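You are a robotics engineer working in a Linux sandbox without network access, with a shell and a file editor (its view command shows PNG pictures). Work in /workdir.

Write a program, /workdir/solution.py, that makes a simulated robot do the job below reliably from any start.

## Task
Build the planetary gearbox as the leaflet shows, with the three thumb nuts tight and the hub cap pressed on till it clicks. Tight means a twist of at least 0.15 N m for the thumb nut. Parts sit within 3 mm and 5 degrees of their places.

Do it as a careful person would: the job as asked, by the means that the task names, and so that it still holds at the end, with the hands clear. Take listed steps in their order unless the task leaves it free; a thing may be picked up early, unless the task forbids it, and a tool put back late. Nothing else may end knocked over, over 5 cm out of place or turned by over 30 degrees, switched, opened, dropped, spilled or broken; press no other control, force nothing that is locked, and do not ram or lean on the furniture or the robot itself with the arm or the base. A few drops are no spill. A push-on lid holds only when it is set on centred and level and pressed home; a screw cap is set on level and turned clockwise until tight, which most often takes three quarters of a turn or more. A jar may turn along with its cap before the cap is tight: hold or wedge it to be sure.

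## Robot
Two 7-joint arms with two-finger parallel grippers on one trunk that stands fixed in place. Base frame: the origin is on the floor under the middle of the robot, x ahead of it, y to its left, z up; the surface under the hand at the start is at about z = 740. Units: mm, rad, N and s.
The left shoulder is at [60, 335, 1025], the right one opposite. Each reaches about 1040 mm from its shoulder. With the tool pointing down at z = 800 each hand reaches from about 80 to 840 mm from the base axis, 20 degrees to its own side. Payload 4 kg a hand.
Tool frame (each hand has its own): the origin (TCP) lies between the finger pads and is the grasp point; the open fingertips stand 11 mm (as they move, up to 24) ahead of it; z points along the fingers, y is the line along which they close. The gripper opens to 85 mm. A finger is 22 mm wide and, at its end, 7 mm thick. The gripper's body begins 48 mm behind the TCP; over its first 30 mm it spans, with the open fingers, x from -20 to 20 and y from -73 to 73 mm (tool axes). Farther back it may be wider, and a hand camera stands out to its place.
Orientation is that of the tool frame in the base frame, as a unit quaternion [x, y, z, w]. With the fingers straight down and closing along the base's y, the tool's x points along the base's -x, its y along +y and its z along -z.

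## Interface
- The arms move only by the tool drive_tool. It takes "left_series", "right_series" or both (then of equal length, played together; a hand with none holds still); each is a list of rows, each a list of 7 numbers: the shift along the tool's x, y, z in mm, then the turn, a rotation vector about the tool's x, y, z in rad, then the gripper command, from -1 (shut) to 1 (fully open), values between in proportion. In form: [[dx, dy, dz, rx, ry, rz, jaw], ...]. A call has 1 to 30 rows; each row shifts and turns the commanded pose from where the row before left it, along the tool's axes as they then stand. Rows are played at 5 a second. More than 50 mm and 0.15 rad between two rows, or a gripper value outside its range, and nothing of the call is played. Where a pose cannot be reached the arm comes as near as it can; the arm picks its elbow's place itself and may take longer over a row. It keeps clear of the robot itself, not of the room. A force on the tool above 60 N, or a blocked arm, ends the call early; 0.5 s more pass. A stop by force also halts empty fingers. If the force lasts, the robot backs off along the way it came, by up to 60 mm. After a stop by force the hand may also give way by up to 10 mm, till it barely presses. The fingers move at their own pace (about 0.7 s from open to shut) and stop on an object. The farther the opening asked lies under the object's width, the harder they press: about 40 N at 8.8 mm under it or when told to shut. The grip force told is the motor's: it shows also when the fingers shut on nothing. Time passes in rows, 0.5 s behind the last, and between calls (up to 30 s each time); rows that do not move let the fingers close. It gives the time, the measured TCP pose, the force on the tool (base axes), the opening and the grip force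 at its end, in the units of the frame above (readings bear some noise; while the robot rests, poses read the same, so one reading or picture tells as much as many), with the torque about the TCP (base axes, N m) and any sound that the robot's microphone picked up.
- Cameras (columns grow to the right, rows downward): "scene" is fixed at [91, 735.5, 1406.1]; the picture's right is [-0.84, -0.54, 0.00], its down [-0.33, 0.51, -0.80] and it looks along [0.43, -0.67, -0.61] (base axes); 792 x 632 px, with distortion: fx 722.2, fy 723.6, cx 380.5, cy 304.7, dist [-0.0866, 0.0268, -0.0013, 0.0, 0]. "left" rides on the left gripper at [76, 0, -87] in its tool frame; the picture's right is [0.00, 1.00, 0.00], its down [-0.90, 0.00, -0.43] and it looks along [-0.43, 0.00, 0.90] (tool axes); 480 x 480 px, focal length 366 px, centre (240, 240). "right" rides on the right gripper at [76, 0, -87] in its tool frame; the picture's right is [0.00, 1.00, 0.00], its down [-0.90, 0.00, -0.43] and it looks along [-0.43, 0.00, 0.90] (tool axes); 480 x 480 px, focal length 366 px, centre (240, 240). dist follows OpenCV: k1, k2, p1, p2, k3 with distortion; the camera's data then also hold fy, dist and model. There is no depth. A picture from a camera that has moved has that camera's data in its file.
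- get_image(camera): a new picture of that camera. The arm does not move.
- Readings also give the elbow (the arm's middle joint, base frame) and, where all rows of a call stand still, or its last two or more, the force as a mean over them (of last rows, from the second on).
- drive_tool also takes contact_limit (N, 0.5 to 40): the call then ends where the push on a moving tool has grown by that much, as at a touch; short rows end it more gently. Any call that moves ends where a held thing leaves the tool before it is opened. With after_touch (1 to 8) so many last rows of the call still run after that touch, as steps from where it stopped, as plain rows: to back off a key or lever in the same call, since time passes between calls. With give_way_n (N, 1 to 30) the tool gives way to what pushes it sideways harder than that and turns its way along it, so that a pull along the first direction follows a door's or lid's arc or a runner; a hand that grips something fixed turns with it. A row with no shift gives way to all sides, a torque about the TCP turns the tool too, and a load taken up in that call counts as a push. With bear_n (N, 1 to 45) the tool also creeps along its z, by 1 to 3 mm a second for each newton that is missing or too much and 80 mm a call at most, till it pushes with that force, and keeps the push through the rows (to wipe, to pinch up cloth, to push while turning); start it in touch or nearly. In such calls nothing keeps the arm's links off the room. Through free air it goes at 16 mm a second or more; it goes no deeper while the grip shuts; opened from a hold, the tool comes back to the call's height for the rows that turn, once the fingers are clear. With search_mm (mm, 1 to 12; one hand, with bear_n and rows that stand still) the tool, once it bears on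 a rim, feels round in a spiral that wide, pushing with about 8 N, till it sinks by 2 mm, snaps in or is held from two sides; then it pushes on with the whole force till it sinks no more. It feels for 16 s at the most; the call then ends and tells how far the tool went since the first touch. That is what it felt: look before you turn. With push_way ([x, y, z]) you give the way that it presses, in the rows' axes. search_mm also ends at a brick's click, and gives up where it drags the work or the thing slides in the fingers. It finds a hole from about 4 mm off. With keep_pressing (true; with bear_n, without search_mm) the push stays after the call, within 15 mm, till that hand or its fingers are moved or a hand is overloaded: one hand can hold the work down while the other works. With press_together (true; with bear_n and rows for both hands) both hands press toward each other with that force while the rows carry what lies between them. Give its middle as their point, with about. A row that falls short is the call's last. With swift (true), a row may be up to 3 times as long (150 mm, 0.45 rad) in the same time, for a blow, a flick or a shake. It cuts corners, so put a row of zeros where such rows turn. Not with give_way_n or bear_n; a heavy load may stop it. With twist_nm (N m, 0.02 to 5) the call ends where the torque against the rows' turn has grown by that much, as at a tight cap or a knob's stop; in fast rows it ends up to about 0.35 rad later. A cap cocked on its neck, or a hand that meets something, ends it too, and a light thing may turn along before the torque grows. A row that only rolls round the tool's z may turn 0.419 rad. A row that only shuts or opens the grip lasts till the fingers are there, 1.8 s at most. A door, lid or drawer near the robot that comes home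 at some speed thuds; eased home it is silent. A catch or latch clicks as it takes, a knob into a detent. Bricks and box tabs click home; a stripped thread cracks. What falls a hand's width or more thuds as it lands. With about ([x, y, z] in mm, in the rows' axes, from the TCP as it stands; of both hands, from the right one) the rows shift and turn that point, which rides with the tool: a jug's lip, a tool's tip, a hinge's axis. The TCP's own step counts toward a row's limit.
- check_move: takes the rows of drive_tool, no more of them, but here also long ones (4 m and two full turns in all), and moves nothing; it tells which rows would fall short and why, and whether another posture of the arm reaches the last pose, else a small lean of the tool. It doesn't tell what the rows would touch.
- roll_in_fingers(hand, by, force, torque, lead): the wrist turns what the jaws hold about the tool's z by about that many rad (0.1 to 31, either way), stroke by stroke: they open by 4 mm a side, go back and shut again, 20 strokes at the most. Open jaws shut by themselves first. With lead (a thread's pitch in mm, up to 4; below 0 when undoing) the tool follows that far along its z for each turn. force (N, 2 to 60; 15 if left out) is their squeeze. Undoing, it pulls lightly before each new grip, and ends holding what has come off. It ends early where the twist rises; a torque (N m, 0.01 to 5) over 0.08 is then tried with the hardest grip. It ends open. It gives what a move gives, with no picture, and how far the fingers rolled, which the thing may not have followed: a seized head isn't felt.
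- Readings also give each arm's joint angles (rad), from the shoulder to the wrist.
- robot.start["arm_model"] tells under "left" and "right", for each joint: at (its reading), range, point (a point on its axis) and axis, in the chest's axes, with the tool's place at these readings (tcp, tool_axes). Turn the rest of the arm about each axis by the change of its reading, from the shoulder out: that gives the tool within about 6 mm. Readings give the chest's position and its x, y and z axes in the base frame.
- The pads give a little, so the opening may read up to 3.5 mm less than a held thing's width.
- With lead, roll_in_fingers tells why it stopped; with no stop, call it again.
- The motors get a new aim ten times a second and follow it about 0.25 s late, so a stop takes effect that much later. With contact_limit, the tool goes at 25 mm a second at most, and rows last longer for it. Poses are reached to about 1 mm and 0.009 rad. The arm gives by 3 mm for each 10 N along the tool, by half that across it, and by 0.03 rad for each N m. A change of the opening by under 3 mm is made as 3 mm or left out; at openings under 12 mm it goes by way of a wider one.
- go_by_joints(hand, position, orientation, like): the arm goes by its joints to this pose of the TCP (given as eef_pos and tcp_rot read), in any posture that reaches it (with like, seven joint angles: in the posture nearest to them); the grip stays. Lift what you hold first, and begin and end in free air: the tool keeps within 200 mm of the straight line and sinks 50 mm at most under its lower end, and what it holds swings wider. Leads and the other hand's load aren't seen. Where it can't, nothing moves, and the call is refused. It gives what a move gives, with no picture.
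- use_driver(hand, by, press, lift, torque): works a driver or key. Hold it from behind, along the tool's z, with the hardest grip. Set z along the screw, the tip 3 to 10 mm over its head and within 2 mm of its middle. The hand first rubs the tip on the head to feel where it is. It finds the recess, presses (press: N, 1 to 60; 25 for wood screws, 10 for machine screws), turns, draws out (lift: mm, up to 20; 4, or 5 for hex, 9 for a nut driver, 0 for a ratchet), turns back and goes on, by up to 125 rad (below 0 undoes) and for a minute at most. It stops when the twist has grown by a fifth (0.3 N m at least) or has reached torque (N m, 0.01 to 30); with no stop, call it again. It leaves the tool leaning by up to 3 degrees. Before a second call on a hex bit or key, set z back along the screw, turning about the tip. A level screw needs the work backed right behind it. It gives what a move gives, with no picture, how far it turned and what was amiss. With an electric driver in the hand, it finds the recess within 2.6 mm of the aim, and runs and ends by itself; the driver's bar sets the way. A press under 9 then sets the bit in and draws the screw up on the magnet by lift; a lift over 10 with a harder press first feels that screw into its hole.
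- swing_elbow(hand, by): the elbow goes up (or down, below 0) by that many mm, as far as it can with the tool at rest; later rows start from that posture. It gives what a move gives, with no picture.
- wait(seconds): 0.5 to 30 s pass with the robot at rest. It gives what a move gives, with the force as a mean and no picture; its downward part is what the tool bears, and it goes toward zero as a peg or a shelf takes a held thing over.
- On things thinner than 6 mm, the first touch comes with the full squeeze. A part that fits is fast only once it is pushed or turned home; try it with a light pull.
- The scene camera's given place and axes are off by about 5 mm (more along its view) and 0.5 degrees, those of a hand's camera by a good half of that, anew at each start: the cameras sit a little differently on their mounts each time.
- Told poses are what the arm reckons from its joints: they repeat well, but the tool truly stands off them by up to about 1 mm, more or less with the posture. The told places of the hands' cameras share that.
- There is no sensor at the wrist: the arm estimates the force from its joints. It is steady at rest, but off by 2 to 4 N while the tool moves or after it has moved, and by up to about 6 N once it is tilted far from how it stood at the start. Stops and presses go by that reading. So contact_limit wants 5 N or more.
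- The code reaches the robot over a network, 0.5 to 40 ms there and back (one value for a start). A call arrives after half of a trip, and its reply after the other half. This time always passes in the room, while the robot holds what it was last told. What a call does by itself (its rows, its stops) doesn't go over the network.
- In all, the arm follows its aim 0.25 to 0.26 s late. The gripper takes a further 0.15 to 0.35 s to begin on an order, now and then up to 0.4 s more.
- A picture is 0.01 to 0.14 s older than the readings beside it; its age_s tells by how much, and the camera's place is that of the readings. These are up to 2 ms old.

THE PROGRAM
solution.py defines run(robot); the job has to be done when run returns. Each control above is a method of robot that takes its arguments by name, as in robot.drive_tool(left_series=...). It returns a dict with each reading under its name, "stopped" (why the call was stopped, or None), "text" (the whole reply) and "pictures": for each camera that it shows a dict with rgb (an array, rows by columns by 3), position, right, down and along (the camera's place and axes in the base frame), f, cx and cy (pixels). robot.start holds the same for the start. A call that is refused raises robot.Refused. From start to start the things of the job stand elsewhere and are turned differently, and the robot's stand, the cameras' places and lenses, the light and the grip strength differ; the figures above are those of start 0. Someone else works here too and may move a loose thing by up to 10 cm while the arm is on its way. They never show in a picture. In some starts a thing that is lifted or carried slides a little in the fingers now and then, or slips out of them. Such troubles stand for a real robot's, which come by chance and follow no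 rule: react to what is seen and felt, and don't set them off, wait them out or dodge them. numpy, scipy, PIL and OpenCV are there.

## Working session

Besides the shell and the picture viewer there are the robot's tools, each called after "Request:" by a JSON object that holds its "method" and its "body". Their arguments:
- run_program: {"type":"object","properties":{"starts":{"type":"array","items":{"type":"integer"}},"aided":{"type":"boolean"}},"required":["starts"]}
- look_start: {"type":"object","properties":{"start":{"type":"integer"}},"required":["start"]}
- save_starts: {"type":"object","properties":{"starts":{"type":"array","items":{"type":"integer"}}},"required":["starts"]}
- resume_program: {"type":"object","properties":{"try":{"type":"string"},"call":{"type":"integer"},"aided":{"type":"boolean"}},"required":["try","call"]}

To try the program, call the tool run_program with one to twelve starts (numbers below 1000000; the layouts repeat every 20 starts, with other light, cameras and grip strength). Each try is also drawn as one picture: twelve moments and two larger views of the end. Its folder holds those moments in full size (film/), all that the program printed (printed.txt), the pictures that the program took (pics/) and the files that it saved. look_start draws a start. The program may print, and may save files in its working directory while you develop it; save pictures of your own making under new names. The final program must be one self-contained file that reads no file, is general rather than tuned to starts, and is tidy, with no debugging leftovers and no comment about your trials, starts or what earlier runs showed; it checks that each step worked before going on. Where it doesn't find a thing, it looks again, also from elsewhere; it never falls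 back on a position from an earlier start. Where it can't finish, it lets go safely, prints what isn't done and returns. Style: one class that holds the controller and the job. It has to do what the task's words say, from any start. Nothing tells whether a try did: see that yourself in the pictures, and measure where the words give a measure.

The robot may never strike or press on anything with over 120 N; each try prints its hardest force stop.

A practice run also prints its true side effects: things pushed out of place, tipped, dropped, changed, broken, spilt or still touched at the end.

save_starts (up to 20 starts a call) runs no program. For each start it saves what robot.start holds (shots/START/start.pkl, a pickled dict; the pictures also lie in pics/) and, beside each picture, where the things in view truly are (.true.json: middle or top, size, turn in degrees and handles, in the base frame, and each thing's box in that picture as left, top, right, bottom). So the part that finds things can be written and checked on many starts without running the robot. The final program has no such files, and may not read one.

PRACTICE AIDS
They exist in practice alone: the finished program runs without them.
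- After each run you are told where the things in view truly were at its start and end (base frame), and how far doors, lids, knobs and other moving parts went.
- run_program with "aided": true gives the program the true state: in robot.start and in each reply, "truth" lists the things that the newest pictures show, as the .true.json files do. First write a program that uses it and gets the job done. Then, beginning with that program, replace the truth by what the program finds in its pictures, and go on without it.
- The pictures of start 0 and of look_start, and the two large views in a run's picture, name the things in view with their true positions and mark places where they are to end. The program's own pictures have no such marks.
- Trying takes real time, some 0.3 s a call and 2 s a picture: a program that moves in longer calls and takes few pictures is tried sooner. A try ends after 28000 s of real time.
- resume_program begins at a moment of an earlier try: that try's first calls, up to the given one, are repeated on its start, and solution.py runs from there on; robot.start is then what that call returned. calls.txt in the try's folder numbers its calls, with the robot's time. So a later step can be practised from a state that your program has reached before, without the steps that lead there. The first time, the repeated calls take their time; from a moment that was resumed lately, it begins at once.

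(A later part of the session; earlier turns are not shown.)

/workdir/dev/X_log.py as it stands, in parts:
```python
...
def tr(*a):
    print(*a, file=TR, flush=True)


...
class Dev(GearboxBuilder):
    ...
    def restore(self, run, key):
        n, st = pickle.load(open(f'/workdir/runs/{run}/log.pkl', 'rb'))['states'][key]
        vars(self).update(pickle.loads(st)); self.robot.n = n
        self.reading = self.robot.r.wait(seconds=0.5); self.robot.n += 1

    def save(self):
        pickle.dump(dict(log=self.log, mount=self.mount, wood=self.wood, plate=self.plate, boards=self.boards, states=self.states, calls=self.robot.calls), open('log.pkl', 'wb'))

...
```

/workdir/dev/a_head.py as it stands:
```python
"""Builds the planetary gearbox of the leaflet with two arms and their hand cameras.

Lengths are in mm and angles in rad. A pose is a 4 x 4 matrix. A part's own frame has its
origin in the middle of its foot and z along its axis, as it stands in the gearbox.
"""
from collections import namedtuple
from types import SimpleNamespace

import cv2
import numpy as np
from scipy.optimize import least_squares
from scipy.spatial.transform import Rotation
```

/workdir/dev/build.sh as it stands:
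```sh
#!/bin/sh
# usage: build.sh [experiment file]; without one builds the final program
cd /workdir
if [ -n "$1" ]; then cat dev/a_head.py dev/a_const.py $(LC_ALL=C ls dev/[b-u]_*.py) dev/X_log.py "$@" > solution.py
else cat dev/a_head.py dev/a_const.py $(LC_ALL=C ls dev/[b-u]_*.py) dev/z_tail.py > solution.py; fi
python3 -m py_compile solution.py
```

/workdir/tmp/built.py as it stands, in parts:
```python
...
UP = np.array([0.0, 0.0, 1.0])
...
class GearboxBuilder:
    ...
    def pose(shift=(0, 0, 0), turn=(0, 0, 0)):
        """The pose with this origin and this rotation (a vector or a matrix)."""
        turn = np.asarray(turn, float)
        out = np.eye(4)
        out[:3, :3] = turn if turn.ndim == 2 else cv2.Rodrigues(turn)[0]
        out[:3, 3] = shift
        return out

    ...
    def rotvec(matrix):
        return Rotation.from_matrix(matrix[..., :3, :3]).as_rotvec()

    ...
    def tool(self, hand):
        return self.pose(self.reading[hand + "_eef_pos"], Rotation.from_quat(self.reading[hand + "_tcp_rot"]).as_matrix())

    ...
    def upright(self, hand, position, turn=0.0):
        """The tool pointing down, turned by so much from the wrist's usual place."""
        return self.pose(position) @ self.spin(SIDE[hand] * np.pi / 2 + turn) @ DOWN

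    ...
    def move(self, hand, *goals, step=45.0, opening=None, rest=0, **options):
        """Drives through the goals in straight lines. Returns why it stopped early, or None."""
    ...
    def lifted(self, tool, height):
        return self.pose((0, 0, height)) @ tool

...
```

```bash
cd /workdir; grep -v "^    #" runs/011_start0/trace.txt | cut -c1-330
```

```text
  inspect v1 [403. 270. 756.] [405.39 269.82 754.9 ] tilt 0 s0.84
  hold left cost 1.4 open 35 turn [ 0.  0. 92.] part in tool [ 0.   -0.   25.62]
  pick v2 True w 22.1
  held v3 shift [-0.45 -0.11 -0.11] turn [ 0.2 -1.   0.8] s0.84
  held v4 shift [ 0.02 -0.   -0.08] turn [-0.   0.   0.4] s0.84
  plate v4 [0.15 0.25 0.03] [-0.05  0.   -0.03] s0.70 n693
try 0 0 was [ 1.45 -0.6 ] gap 41.5 now [ 1.44 -0.23] F [ 1.78 -0.41 -2.18]
   search 7.8s gap 0.3 now [-0.3  -0.62] stopped in row 1 (left hand): it sank and bears again, or is held from two sides; the commanded pose is now the measured one
  held v5 shift [ 0.2   0.02 -0.15] turn [-0.1  0.4  1. ] s0.62
try 0.6 0 was [ 0.9  -0.13] gap 39.9 now [ 0.71 -0.35] F [-0.93  1.33 -1.7 ]
   search 6.2s gap 0.2 now [-0.36 -0.31] stopped in row 1 (left hand): it sank and bears again, or is held from two sides; the commanded pose is now the measured one
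  held v6 shift [ 0.07  0.   -0.15] turn [-0.   0.2  1.1] s0.59
try -0.6 0 was [ 0.65 -0.51] gap 21.7 now [ 0.11 -0.56] F [-0.95 -0.57 -2.81]
  held v7 shift [ 0.2  0.  -0.1] turn [-0.   0.5  0.5] s0.60
try 0 0.6 was [1.35 0.21] gap 39.5 now [ 0.92 -0.27] F [-0.55 -0.53 -1.91]
   search 12.5s gap -0.7 now [-1.76 -4.17] stopped in row 1 (left hand): it sank and bears again, or is held from two sides; the commanded pose is now the measured one
  held v8 shift [-0.64  0.01 -0.23] turn [-0.1 -1.5  0.5] s0.81
try 0 -0.6 was [-0.04 -1.23] gap 41.2 now [ 0.68 -0.64] F [ 0.37  0.37 -2.4 ]
   search 9.1s gap -0.8 now [-2.48 -5.09] stopped in row 1 (left hand): it sank and bears again, or is held from two sides; the commanded pose is now the measured one
  held v9 shift [-0.74  0.   -0.23] turn [-0.  -1.7  0.5] s0.80
try 1.2 0 was [1.17 0.44] gap 41.1 now [2.16 0.69] F [ 0.84 -1.51 -2.  ]
   search 17.1s gap 41.0 now [3.32 3.47] chest axes: [[1.0, 0.0, 0.0001], [0.0, 1.0, 0.0], [-0.0001, 0.0, 1.0]]
  held v10 shift [-0.73  0.   -0.29] turn [-0.  -1.7  0.8] s0.76
try -1.2 0 was [-1.03  0.51] gap 40.9 now [-0.57  0.63] F [ 2.29  1.23 -1.57]
   search 10.5s gap -0.5 now [-2.09 -5.23] stopped in row 1 (left hand): it sank and bears again, or is held from two sides; the commanded pose is now the measured one
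  held v11 shift [-0.68  0.02 -0.24] turn [-0.1 -1.6  1.1] s0.64
try 0 1.2 was [0.89 1.38] gap 40.9 now [0.73 1.37] F [-0.19 -0.78 -1.1 ]
   search 17.1s gap 40.5 now [3.83 2.79] chest axes: [[1.0, 0.0, 0.0001], [0.0, 1.0, 0.0], [-0.0001, 0.0, 1.0]]
  held v12 shift [-0.93  0.01 -0.33] turn [-0.1 -2.2  0.9] s0.73
try 0 -1.2 was [ 0.33 -1.47] gap 40.8 now [ 1.69 -1.47] F [ 2.47  0.11 -3.78]
   search 9.2s gap -1.2 now [-2.38 -6.61] stopped in row 1 (left hand): it sank and bears again, or is held from two sides; the commanded pose is now the measured one
  held v13 shift [-1.06  0.   -0.31] turn [-0.  -2.5  0.8] s0.78
try 2 0 was [ 2.33 -0.01] gap 40.6 now [ 2.85 -0.21] F [ 0.57  0.44 -1.29]
   search 17.1s gap 40.6 now [3.5  1.73] chest axes: [[1.0, 0.0, 0.0001], [0.0, 1.0, -0.0001], [-0.0001, 0.0001, 1.0]]
  held v14 shift [-1.    0.01 -0.35] turn [-0.1 -2.4  1. ] s0.70
try -2 0 was [-1.74  1.21] gap 40.9 now [-0.93  0.97] F [2.53 0.08 0.23]
   search 5.5s gap 41.3 now [-6.13  6.87] chest axes: [[1.0, 0.0, 0.0001], [0.0, 1.0, 0.0001], [-0.0001, -0.0001, 1.0]]
  held v15 shift [-0.81  0.03 -0.18] turn [-0.1 -1.9  0.7] s0.62
try 0 3 was [0.43 2.55] gap 40.8 now [1.3 1.9] F [ 0.52  0.56 -4.49]
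   search 5.7s gap 41.5 now [-3.15  9.72] chest axes: [[1.0, 0.0, 0.0001], [0.0, 1.0, 0.0], [-0.0001, 0.0, 1.0]]
  held v16 shift [-0.93  0.02 -0.31] turn [-0.1 -2.2  0.8] s0.68
```

```bash
cd /workdir
cat > dev/E6.py <<'E'


def run(robot):
    g = Dev(robot)
    try:
        g.restore('010_start0', 1); hand = 'left'
        T = g.upright(hand, (573, 44, 830), 1.4)
        g.move(hand, T, rest=1)
        def e(): return (g.tool(hand) - T)[:3, 3]
        def q(): return (np.array(g.reading[hand + '_joint angles']) * 1000).round().astype(int)
        q0 = q()
        for k in range(3):
            g.move(hand, rest=1); tr('rest', e(), q() - q0)
        for ax in range(3):
            for s in (1, 2, 3, 4, 5, 6, 7, 6, 5, 4, 3, 2, 1, 0):
                d = np.eye(3)[ax] * s * .25
                g.move(hand, g.pose(d) @ T); tr(d, e(), q() - q0)
        for z in range(0, 45, 3):
            g.move(hand, g.lifted(T, z)); tr('z', z, e() - z * UP, np.degrees(g.rotvec(g.tool(hand) @ T.T)))
        for z in range(42, -1, -6):
            g.move(hand, g.lifted(T, z)); tr('z', z, e() - z * UP, np.degrees(g.rotvec(g.tool(hand) @ T.T)))
    finally:
        g.save()
E
sh dev/build.sh dev/E6.py
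```

```text
(no output)
```

Request:
{"method": "resume_program", "body": {"try": "010_start0", "call": 60}}

```text
start 0: the program ran to its end; ended at 132 s after 70 calls; force stops 0; side effects: none; picture: runs/012_start0/film.png
truly, at the start (base frame, mm): gearbox plate middle [608.0, 38.0, 766.0], turned 82.0 degrees; ball bearing middle [405.0, 390.0, 758.0], turned -90.0 degrees; ball bearing middle [405.0, 330.0, 758.0], turned -90.0 degrees; ball bearing middle [405.0, 270.0, 758.0], turned -90.0 degrees; ball bearing middle [405.0, 210.0, 758.0], turned -90.0 degrees; planet gear middle [621.0, 431.0, 756.0], turned -62.0 degrees; gear spacer middle [536.0, 459.0, 749.0], turned 119.0 degrees; planet gear middle [452.0, 282.0, 756.0], turned 9.0 degrees; gear spacer middle [527.0, 201.0, 758.0], turned -127.0 degrees; planet gear middle [475.0, 220.0, 756.0], turned -68.0 degrees; gear spacer middle [560.0, 261.0, 758.0], turned -104.0 degrees; sun gear middle [451.0, 378.0, 761.0], turned -84.0 degrees; ring gear middle [577.0, -175.0, 756.0], turned -92.0 degrees; spider plate middle [599.0, -307.0, 758.0], turned -70.0 degrees; hand wheel middle [335.0, -321.0, 763.0], turned -144.0 degrees; thumb nut middle [400.0, -88.0, 751.0], turned -65.0 degrees
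truly, at the end (base frame, mm): gearbox plate middle [608.0, 38.0, 766.0], turned 82.0 degrees; ball bearing middle [608.0, 38.0, 753.0], turned -70.0 degrees; ball bearing middle [405.0, 330.0, 758.0], turned -90.0 degrees; ball bearing middle [405.0, 270.0, 758.0], turned -90.0 degrees; ball bearing middle [405.0, 210.0, 758.0], turned -90.0 degrees; planet gear middle [621.0, 431.0, 756.0], turned -62.0 degrees; gear spacer middle [536.0, 459.0, 749.0], turned 119.0 degrees; planet gear middle [452.0, 282.0, 756.0], turned 9.0 degrees; gear spacer middle [527.0, 201.0, 758.0], turned -127.0 degrees; planet gear middle [475.0, 220.0, 756.0], turned -68.0 degrees; gear spacer middle [560.0, 261.0, 758.0], turned -104.0 degrees; sun gear middle [508.0, 345.0, 761.0], turned -90.0 degrees; ring gear middle [577.0, -175.0, 756.0], turned -92.0 degrees; spider plate middle [599.0, -307.0, 758.0], turned -70.0 degrees; hand wheel middle [335.0, -321.0, 763.0], turned -144.0 degrees; thumb nut middle [400.0, -88.0, 751.0], turned -65.0 degrees
```

```bash
cd /workdir && cat $(ls -d runs/*/ | tail -1)trace.txt | sed 's/  */ /g'
```

```text
rest [-0.6 0.4 -0.1] [-2 0 0 0 0 2 0]
rest [-0.6 0.4 -0.2] [-2 0 0 0 0 2 0]
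rest [-0.6 0.4 -0.2] [-2 0 0 0 0 2 0]
[0.25 0. 0. ] [-0.6 0.4 -0.2] [-2 0 0 0 0 2 0]
[0.5 0. 0. ] [ 0.1 -0.7 -0.1] [-2 4 0 -5 0 4 -2]
[0.75 0. 0. ] [ 1. 0.2 -0.1] [-3 4 0 -7 0 6 0]
[1. 0. 0.] [ 0.9 0.1 -0.2] [-3 4 0 -7 0 4 0]
[1.25 0. 0. ] [ 0.9 0.1 -0.1] [-3 4 0 -7 0 4 0]
[1.5 0. 0. ] [ 0.9 0.1 -0.1] [-3 4 0 -7 0 4 0]
[1.75 0. 0. ] [ 0.9 0.1 -0.1] [-3 4 0 -7 0 4 0]
[1.5 0. 0. ] [ 0.9 0.1 -0.1] [-3 4 0 -7 0 4 0]
[1.25 0. 0. ] [ 0.9 0.1 -0.1] [-3 4 0 -7 0 4 0]
[1. 0. 0.] [ 0.9 0.1 -0.1] [-3 4 0 -7 0 4 0]
[0.75 0. 0. ] [ 0.9 0.1 -0.2] [-3 4 0 -7 0 4 0]
[0.5 0. 0. ] [ 0.9 0.1 -0.1] [-3 4 0 -7 0 4 0]
[0.25 0. 0. ] [-0.1 -0.9 -0.4] [-2 4 0 -4 0 4 -2]
[0. 0. 0.] [-0.5 0.2 -0.3] [-2 0 0 0 0 2 0]
[0. 0.25 0. ] [-0.5 0.1 -0.2] [-2 0 0 0 0 2 0]
[0. 0.5 0. ] [-0.5 0.2 -0.3] [-2 0 0 0 0 2 0]
[0. 0.75 0. ] [-0.5 0.2 -0.3] [-2 0 0 0 0 2 0]
[0. 1. 0.] [ 0.5 0.9 -0.1] [-3 2 0 -4 0 2 2]
[0. 1.25 0. ] [ 0.4 0.8 -0.2] [-3 2 0 -4 0 2 2]
[0. 1.5 0. ] [ 0.4 0.8 -0.1] [-3 2 0 -4 0 2 2]
[0. 1.75 0. ] [-0.3 1.7 0.1] [-3 0 0 2 2 0 3]
[0. 1.5 0. ] [-0.2 1.6 0.2] [-3 0 0 2 2 0 2]
[0. 1.25 0. ] [-0.2 1.6 0.1] [-3 0 0 2 2 0 2]
[0. 1. 0.] [0.5 0.6 0. ] [-3 2 0 -4 2 4 2]
[0. 0.75 0. ] [ 0.4 0.7 -0.1] [-3 2 -2 -4 2 2 2]
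[0. 0.5 0. ] [0.4 0.7 0. ] [-3 2 0 -4 2 2 2]
[0. 0.25 0. ] [-0.5 0. 0.1] [-2 0 -2 0 2 2 0]
[0. 0. 0.] [-0.4 0. 0.2] [-2 0 -2 -2 2 2 0]
[0. 0. 0.25] [-0.4 0.1 0.1] [-2 0 -2 -2 2 2 0]
[0. 0. 0.5] [-0.4 0.1 0.1] [-2 0 -2 -2 2 2 0]
[0. 0. 0.75] [-0.4 0.1 0.1] [-2 0 -2 -2 2 2 0]
[0. 0. 1.] [-0.4 0. 0.1] [-2 0 -2 -2 2 2 0]
[0. 0. 1.25] [-0.4 0.1 1.1] [-2 0 0 -2 2 4 0]
[0. 0. 1.5] [-0.4 0. 1.1] [-2 0 0 -2 2 4 0]
[0. 0. 1.75] [-0.5 0.1 1. ] [-2 0 0 -2 2 4 0]
[0. 0. 1.5] [-0.5 0. 1. ] [-2 0 0 -2 2 4 0]
[0. 0. 1.25] [-0.5 0. 1. ] [-2 0 0 -2 2 4 0]
[0. 0. 1.] [-0.5 0.1 1. ] [-2 0 0 -2 2 4 0]
[0. 0. 0.75] [-0.4 0.1 -0.1] [-2 0 -2 -2 2 2 0]
[0. 0. 0.5] [-0.4 0. 0. ] [-2 0 -2 -2 2 2 0]
[0. 0. 0.25] [-0.3 0. 0.1] [-2 0 -2 -2 2 2 0]
[0. 0. 0.] [-0.4 0. 0. ] [-2 0 -2 -2 2 2 0]
z 0 [-0.3 0.1 0. ] [ 0.15 -0. 0.23]
z 3 [-0.2 0.2 -0.5] [ 0.15 -0.08 0.23]
z 6 [-0.4 0.1 -0.2] [ 0.16 -0.19 0.23]
z 9 [-0.5 0.3 -0.9] [ 0.17 -0.27 0.25]
z 12 [-0.3 -0.4 0.2] [ 0.2 -0.39 0.21]
z 15 [-0.3 -0.4 0. ] [ 0.21 -0.48 0.21]
z 18 [-0.2 -0.2 0.1] [ 0.21 -0.57 0.22]
z 21 [-0.1 -0.3 -0.5] [ 0.22 -0.64 0.22]
z 24 [-0.4 -0.5 0. ] [ 0.24 -0.76 0.21]
z 27 [-0.4 -0.3 0.5] [ 0.23 -0.87 0.22]
z 30 [-0.2 -0.2 -0.5] [ 0.23 -0.93 0.22]
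z 33 [-0.4 -0.4 0. ] [ 0.25 -1.04 0.22]
z 36 [-0.4 -0.1 -1.1] [ 0.24 -1.1 0.23]
z 39 [-0.8 -0.2 -0.3] [ 0.26 -1.23 0.22]
z 42 [-0.5 -0.1 -0.2] [ 0.26 -1.31 0.23]
z 42 [-0.6 -0.1 -0.6] [ 0.26 -1.31 0.23]
z 36 [-0.5 -0.1 0. ] [ 0.25 -1.14 0.23]
z 30 [ 0.1 -0.4 -0.3] [ 0.24 -0.92 0.21]
z 24 [-0.4 0.3 -0.3] [ 0.2 -0.76 0.25]
z 18 [ 0.1 -0.1 -0.9] [ 0.2 -0.53 0.22]
z 12 [ 0. -0.1 -0.1] [ 0.19 -0.37 0.23]
z 6 [ 0.1 -0.2 -0.4] [ 0.18 -0.16 0.22]
z 0 [ 0. 0.4 -0.5] [0.14 0.03 0.25]
```

```bash
cd /workdir && ls dev runs && wc -l dev/*.py && cat dev/build.sh && cat dev/a_head.py dev/a_const.py
```

```text
dev:
E1.py
E2.py
E3.py
E4.py
E5.py
E6.py
X_log.py
a_const.py
a_head.py
b_geom.py
base.py
build.sh
c_fit.py
d_move.py
e_survey.py
f_room.py
g_pick.py
h_place.py
vis.py

runs:
002_start1
003_start0
004_start0
005_start0
006_start0
007_start1
007_start13
007_start3
007_start8
008_start4
009_start0
009_start1
009_start13
009_start17
009_start3
009_start8
010_start0
010_start6
011_start0
012_start0
   13 dev/E1.py
   32 dev/E2.py
   25 dev/E3.py
   11 dev/E4.py
   27 dev/E5.py
   23 dev/E6.py
  102 dev/X_log.py
  132 dev/a_const.py
   13 dev/a_head.py
   87 dev/b_geom.py
   36 dev/base.py
  158 dev/c_fit.py
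  123 dev/d_move.py
  273 dev/e_survey.py
   85 dev/f_room.py
   69 dev/g_pick.py
  103 dev/h_place.py
   81 dev/vis.py
 1393 total
#!/bin/sh
# usage: build.sh [experiment file]; without one builds the final program
cd /workdir
if [ -n "$1" ]; then cat dev/a_head.py dev/a_const.py $(LC_ALL=C ls dev/[b-u]_*.py) dev/X_log.py "$@" > solution.py
else cat dev/a_head.py dev/a_const.py $(LC_ALL=C ls dev/[b-u]_*.py) dev/z_tail.py > solution.py; fi
python3 -m py_compile solution.py
"""Builds the planetary gearbox of the leaflet with two arms and their hand cameras.

Lengths are in mm and angles in rad. A pose is a 4 x 4 matrix. A part's own frame has its
origin in the middle of its foot and z along its axis, as it stands in the gearbox.
"""
from collections import namedtuple
from types import SimpleNamespace

import cv2
import numpy as np
from scipy.optimize import least_squares
from scipy.spatial.transform import Rotation

Lobed = namedtuple("Lobed", "count corners")  # the corners of one lobe, as (degrees, radius)
# edges names those of a solid's outer edges that show in pictures: (f)oot, (t)op, (s)ides
Solid = namedtuple("Solid", "foot top outer inner edges x y", defaults=(0, "fts", 0, 0))
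Rim = namedtuple("Rim", "z outline x y", defaults=(0, 0))
# fold: in how many turns about its axis a shape looks the same (0: in all)
Shape = namedtuple("Shape", "colour fold solids rims gap", defaults=((), 1.0))
Fit = namedtuple("Fit", "pose support count")
# band: the heights where the pads may bear; levels: those that the fingertips may go down to;
# fold and phase (degrees): the ways round the part's axis; middle: how far from that axis
Grip = namedtuple("Grip", "width band levels fold phase middle", defaults=(24, 0, 0))
# tool is the tool's pose in the part's frame
Hold = namedtuple("Hold", "hand tool width opening cost")
# entry: the height where the part meets its pin or hole; across and period (degrees): how the fingers may stand
Seat = namedtuple("Seat", "name x y z entry across period", defaults=(0, 0))

UP = np.array([0.0, 0.0, 1.0])
TABLE = 740.0
BOARD_TOP = TABLE + 9
SIDE = {"left": 1, "right": -1}
OTHER = {"left": "right", "right": "left"}

# The robot
DOWN = np.diag([-1.0, 1.0, -1.0, 1.0])
FINGER_REACH = ((0, 21, 34, 51, 68, 85), (24.2, 24.2, 23.2, 20.7, 17.0, 11.0))
CAMERA_PLACE = (76.3, 0.0, -87.2)
CAMERA_AXES = ((0, -0.9024, -0.4309), (1, 0, 0), (0, -0.4309, 0.9024))
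SHOULDER = (60.0, 335.0, 1025.0)
WRIST_BEHIND_TCP = 309.4
UPPER_ARM, FOREARM = 420.7, 314.3
HAND_BODY = [((-20, -73, -78), (20, 73, -48)), ((55, -19, -110), (100, 19, -84)), ((-57, -38, -125), (40, 38, -86)),
             ((-40, -45, -170), (82, 45, -140))]

# Pictures
FAINT_EDGE = 0.03
LEVEL = np.radians(7)
APPROACH = 36.0
HOVER = 64.0
MAP_CORNER, MAP_CELL, MAP_SIZE = np.array([150.0, -700.0]), 2.0, (400, 700)

# The things of the job
PINS = [(36 * np.cos(a), 36 * np.sin(a)) for a in np.radians([90, 210, 330])]
SCREWS = [(x, y) for x in (-65, 65) for y in (-65, 65)]
PLATE_EDGE = Lobed(4, [(41.08, 103.48), (43.6, 105.86), (46.4, 105.86), (48.92, 103.48)])
BOARD_EDGE = Lobed(2, [(42.955, 198.12), (137.045, 198.12)])
TEETH = Lobed(12, [(-7.9, 14.5), (-6.6, 17.7), (-2.4, 20.7), (2.4, 20.7), (6.6, 17.7), (7.9, 14.5)])
RING_TEETH = Lobed(36, [(-3.5, 57.3), (-2.5, 53.8), (-1.0, 51.2), (1.0, 51.2), (2.5, 53.8), (3.5, 57.3)])
SOCKET = Lobed(6, [(0, 7.2)])
KNURL = Lobed(12, [(-15, 11.6), (0, 12.5)])
WHEEL_EDGE = Lobed(8, [(-22.5, 22.9), (-12, 23.7), (-4, 24.9), (4, 24.9), (12, 23.7)])
SPIDER_ARMS = Lobed(3, [(67, 16), (77.5, 28.5), (102.5, 28.5), (113, 16), (130, 16), (150, 16), (170, 16)])
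SHAPES = {
    "plate": Shape("grey", 1, [Solid(0, 7.6, PLATE_EDGE, 0, "t")] + [Solid(8, 50, 3.8, 0, "s", *p) for p in PINS],
                   [Rim(9.9, 65.15), Rim(9.9, 58.15), Rim(16.1, 2.8)] + [Rim(7.0, 4.2, *p) for p in SCREWS]
                   + [Rim(52, 2.95, *p) for p in PINS] + [Rim(8.6, 6.3, *p) for p in PINS + [(0, 0)]], 2.0),
    "board": Shape("wood", 2, [Solid(0, 9, BOARD_EDGE, 0, "t")], (), 5.0),
    "bearing": Shape("grey", 0, [Solid(0, 7, 10.9, 4.6, "s")],
                     [Rim(z, r) for z in (0, 7) for r in (10.55, 9.35, 6.2, 4.6)], 0.8),
    "sun": Shape("yellow", 6, [Solid(0, 7, 14.3, 11, "f"), Solid(7, 13.9, 14.6, 0, "t"), Solid(1.5, 12, TEETH, 14, "ft"),
                               Solid(14, 25, 10.1, SOCKET, "ts")], [Rim(0, 11), Rim(25, SOCKET)]),
    "planet": Shape("orange", 12, [Solid(0, 7, 14.3, 11, "f"), Solid(7, 13.9, 14.6, 7.9, "t"), Solid(1.5, 12, TEETH, 14, "ft")],
                    [Rim(0, 11), Rim(6.8, 7.8), Rim(13.3, 7.55)]),
    "ring": Shape("teal", 36, [Solid(0, 13.6, 64.4, 57.5, "ft"), Solid(0.8, 13.2, 60, RING_TEETH, "")],
                  [Rim(0.8, RING_TEETH), Rim(13.2, RING_TEETH)], 1.5),
    "spacer": Shape("grey", 0, [Solid(0, 18, 6.85, 4.7)], [Rim(0.6, 4.2), Rim(17.4, 4.2)], 0.7),
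    "spider": Shape("grey", 3, [Solid(0.3, 7.7, SPIDER_ARMS, 9.4, "ft")] + [Solid(0.3, 7.7, 10.4, 5.5, "fts", *p) for p in PINS],
                    [Rim(z, r, *p) for z in (0, 8) for r, p in zip((9.4, 5.5, 5.5, 5.5), [(0, 0)] + PINS)]),
    "nut": Shape("yellow", 12, [Solid(0, 4, 8, 5, "fs"), Solid(4, 14.1, KNURL, 5)], [Rim(0.6, 4.55), Rim(13.4, 4.55)], 0.8),
    "wheel": Shape("blue", 8, [Solid(0, 11, 6.5, 0, "fs"), Solid(11, 35, 7.8, 0, "fs"), Solid(35.3, 46.8, WHEEL_EDGE, 4.7)],
                   [Rim(46.3, 4.25)]),
    "cap": Shape("grey", 0, [Solid(0.6, 5, 3.9, 0, "s"), Solid(5, 13.3, 11), Solid(13.3, 15.2, 9.2, 0, "t")], [Rim(0, 3.3)], 0.8),
}
TWO_FACED = ("bearing", "ring", "spacer", "spider")
GRIPS = {
    "bearing": Grip(22, (0.5, 6.5), (1.5,)),
    "sun": Grip(20, (14.5, 24.5), (15.5, 17.5)),
    "planet": Grip(40.2, (2, 12), (3.5, 6), 12, 15),
    "ring": Grip(14, (1, 13), (3,), 36, 0, 57.8),
    "spacer": Grip(14, (1, 17), (10,)),
    "spider": Grip(62.5, (0.5, 7.5), (1.5,), 3, 0, 15.25),
    "nut": Grip(24.3, (4.5, 13.5), (5.5, 7.5, 10), 12, 15),
    "wheel": Grip(47, (36, 46), (37.5,), 8, 22.5),
    "cap": Grip(22, (5.5, 13), (6.5,)),
}
# The least, the usual and the largest area in mm² of a part's patch in a picture from above
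AREAS = {"bearing": (250, 400, 650), "sun": (650, 1150, 1900), "planet": (400, 1050, 1800), "ring": (5000, 14400, 20000),
         "spacer": (50, 170, 420), "spider": (1300, 2400, 3500), "nut": (230, 470, 750), "wheel": (650, 2100, 3200),
         "cap": (170, 400, 650)}
TALLEST = {"grey": 31, "yellow": 40, "orange": 42, "teal": 26, "blue": 60}
LEAFLET = [
    Seat("bearing", 0, 0, 9.5, 16, 0, 60),
    *[Seat("bearing", *pin, 9.5, 52, 120 * k, 180) for k, pin in enumerate(PINS)],
    Seat("sun", 0, 0, 9.5, 16.5),
    *[Seat("planet", *pin, 9.5, 23.5, 120 * k, 180) for k, pin in enumerate(PINS)],
    Seat("ring", 0, 0, 10, 23.5, 30, 120),
    *[Seat("spacer", *pin, 16.5, 52, 120 * k, 180) for k, pin in enumerate(PINS)],
    Seat("spider", 0, 0, 34.5, 52),
    *[Seat("nut", *pin, 42.5, 52) for pin in PINS],
    Seat("wheel", 0, 0, 24, 34.5),
    Seat("cap", 0, 0, 66, 71),
]
# Pegs and holders of the parts boards, from a board's middle
FIXTURES = {
    "left": [(-105, y) for y in (-90, -30, 30, 90)] + [(35, y) for y in (-70, 10, 90)],
    "right": [(-110, y) for y in (-85, -20, 40, 100)] + [(-30, -85), (88, -78)],
}


class Unfinished(Exception):
    """The job cannot go on."""


class GearboxBuilder:
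    """The controller of both arms and the job."""

    def __init__(self, robot):
        self.robot = robot
        self.reading = robot.start
        self.models = {name: self.model(shape) for name, shape in SHAPES.items()}
        self.nominal_mount = self.pose(CAMERA_PLACE, Rotation.from_matrix(CAMERA_AXES).as_matrix())
        self.mount = dict.fromkeys(SIDE, self.nominal_mount)
        self.aim = {hand: self.tool(hand) for hand in SIDE}
        self.opening = dict.fromkeys(SIDE, 85.0)
        self.wood = {}
        self.plate = None
        self.boards = []
        self.ground = np.full(MAP_SIZE, TABLE, np.float32)
        self.clutter = self.ground.copy()
        self.top_of_table = np.zeros(MAP_SIZE, bool)
        self.held = None
        self.sightings = []
        self.built = []
```

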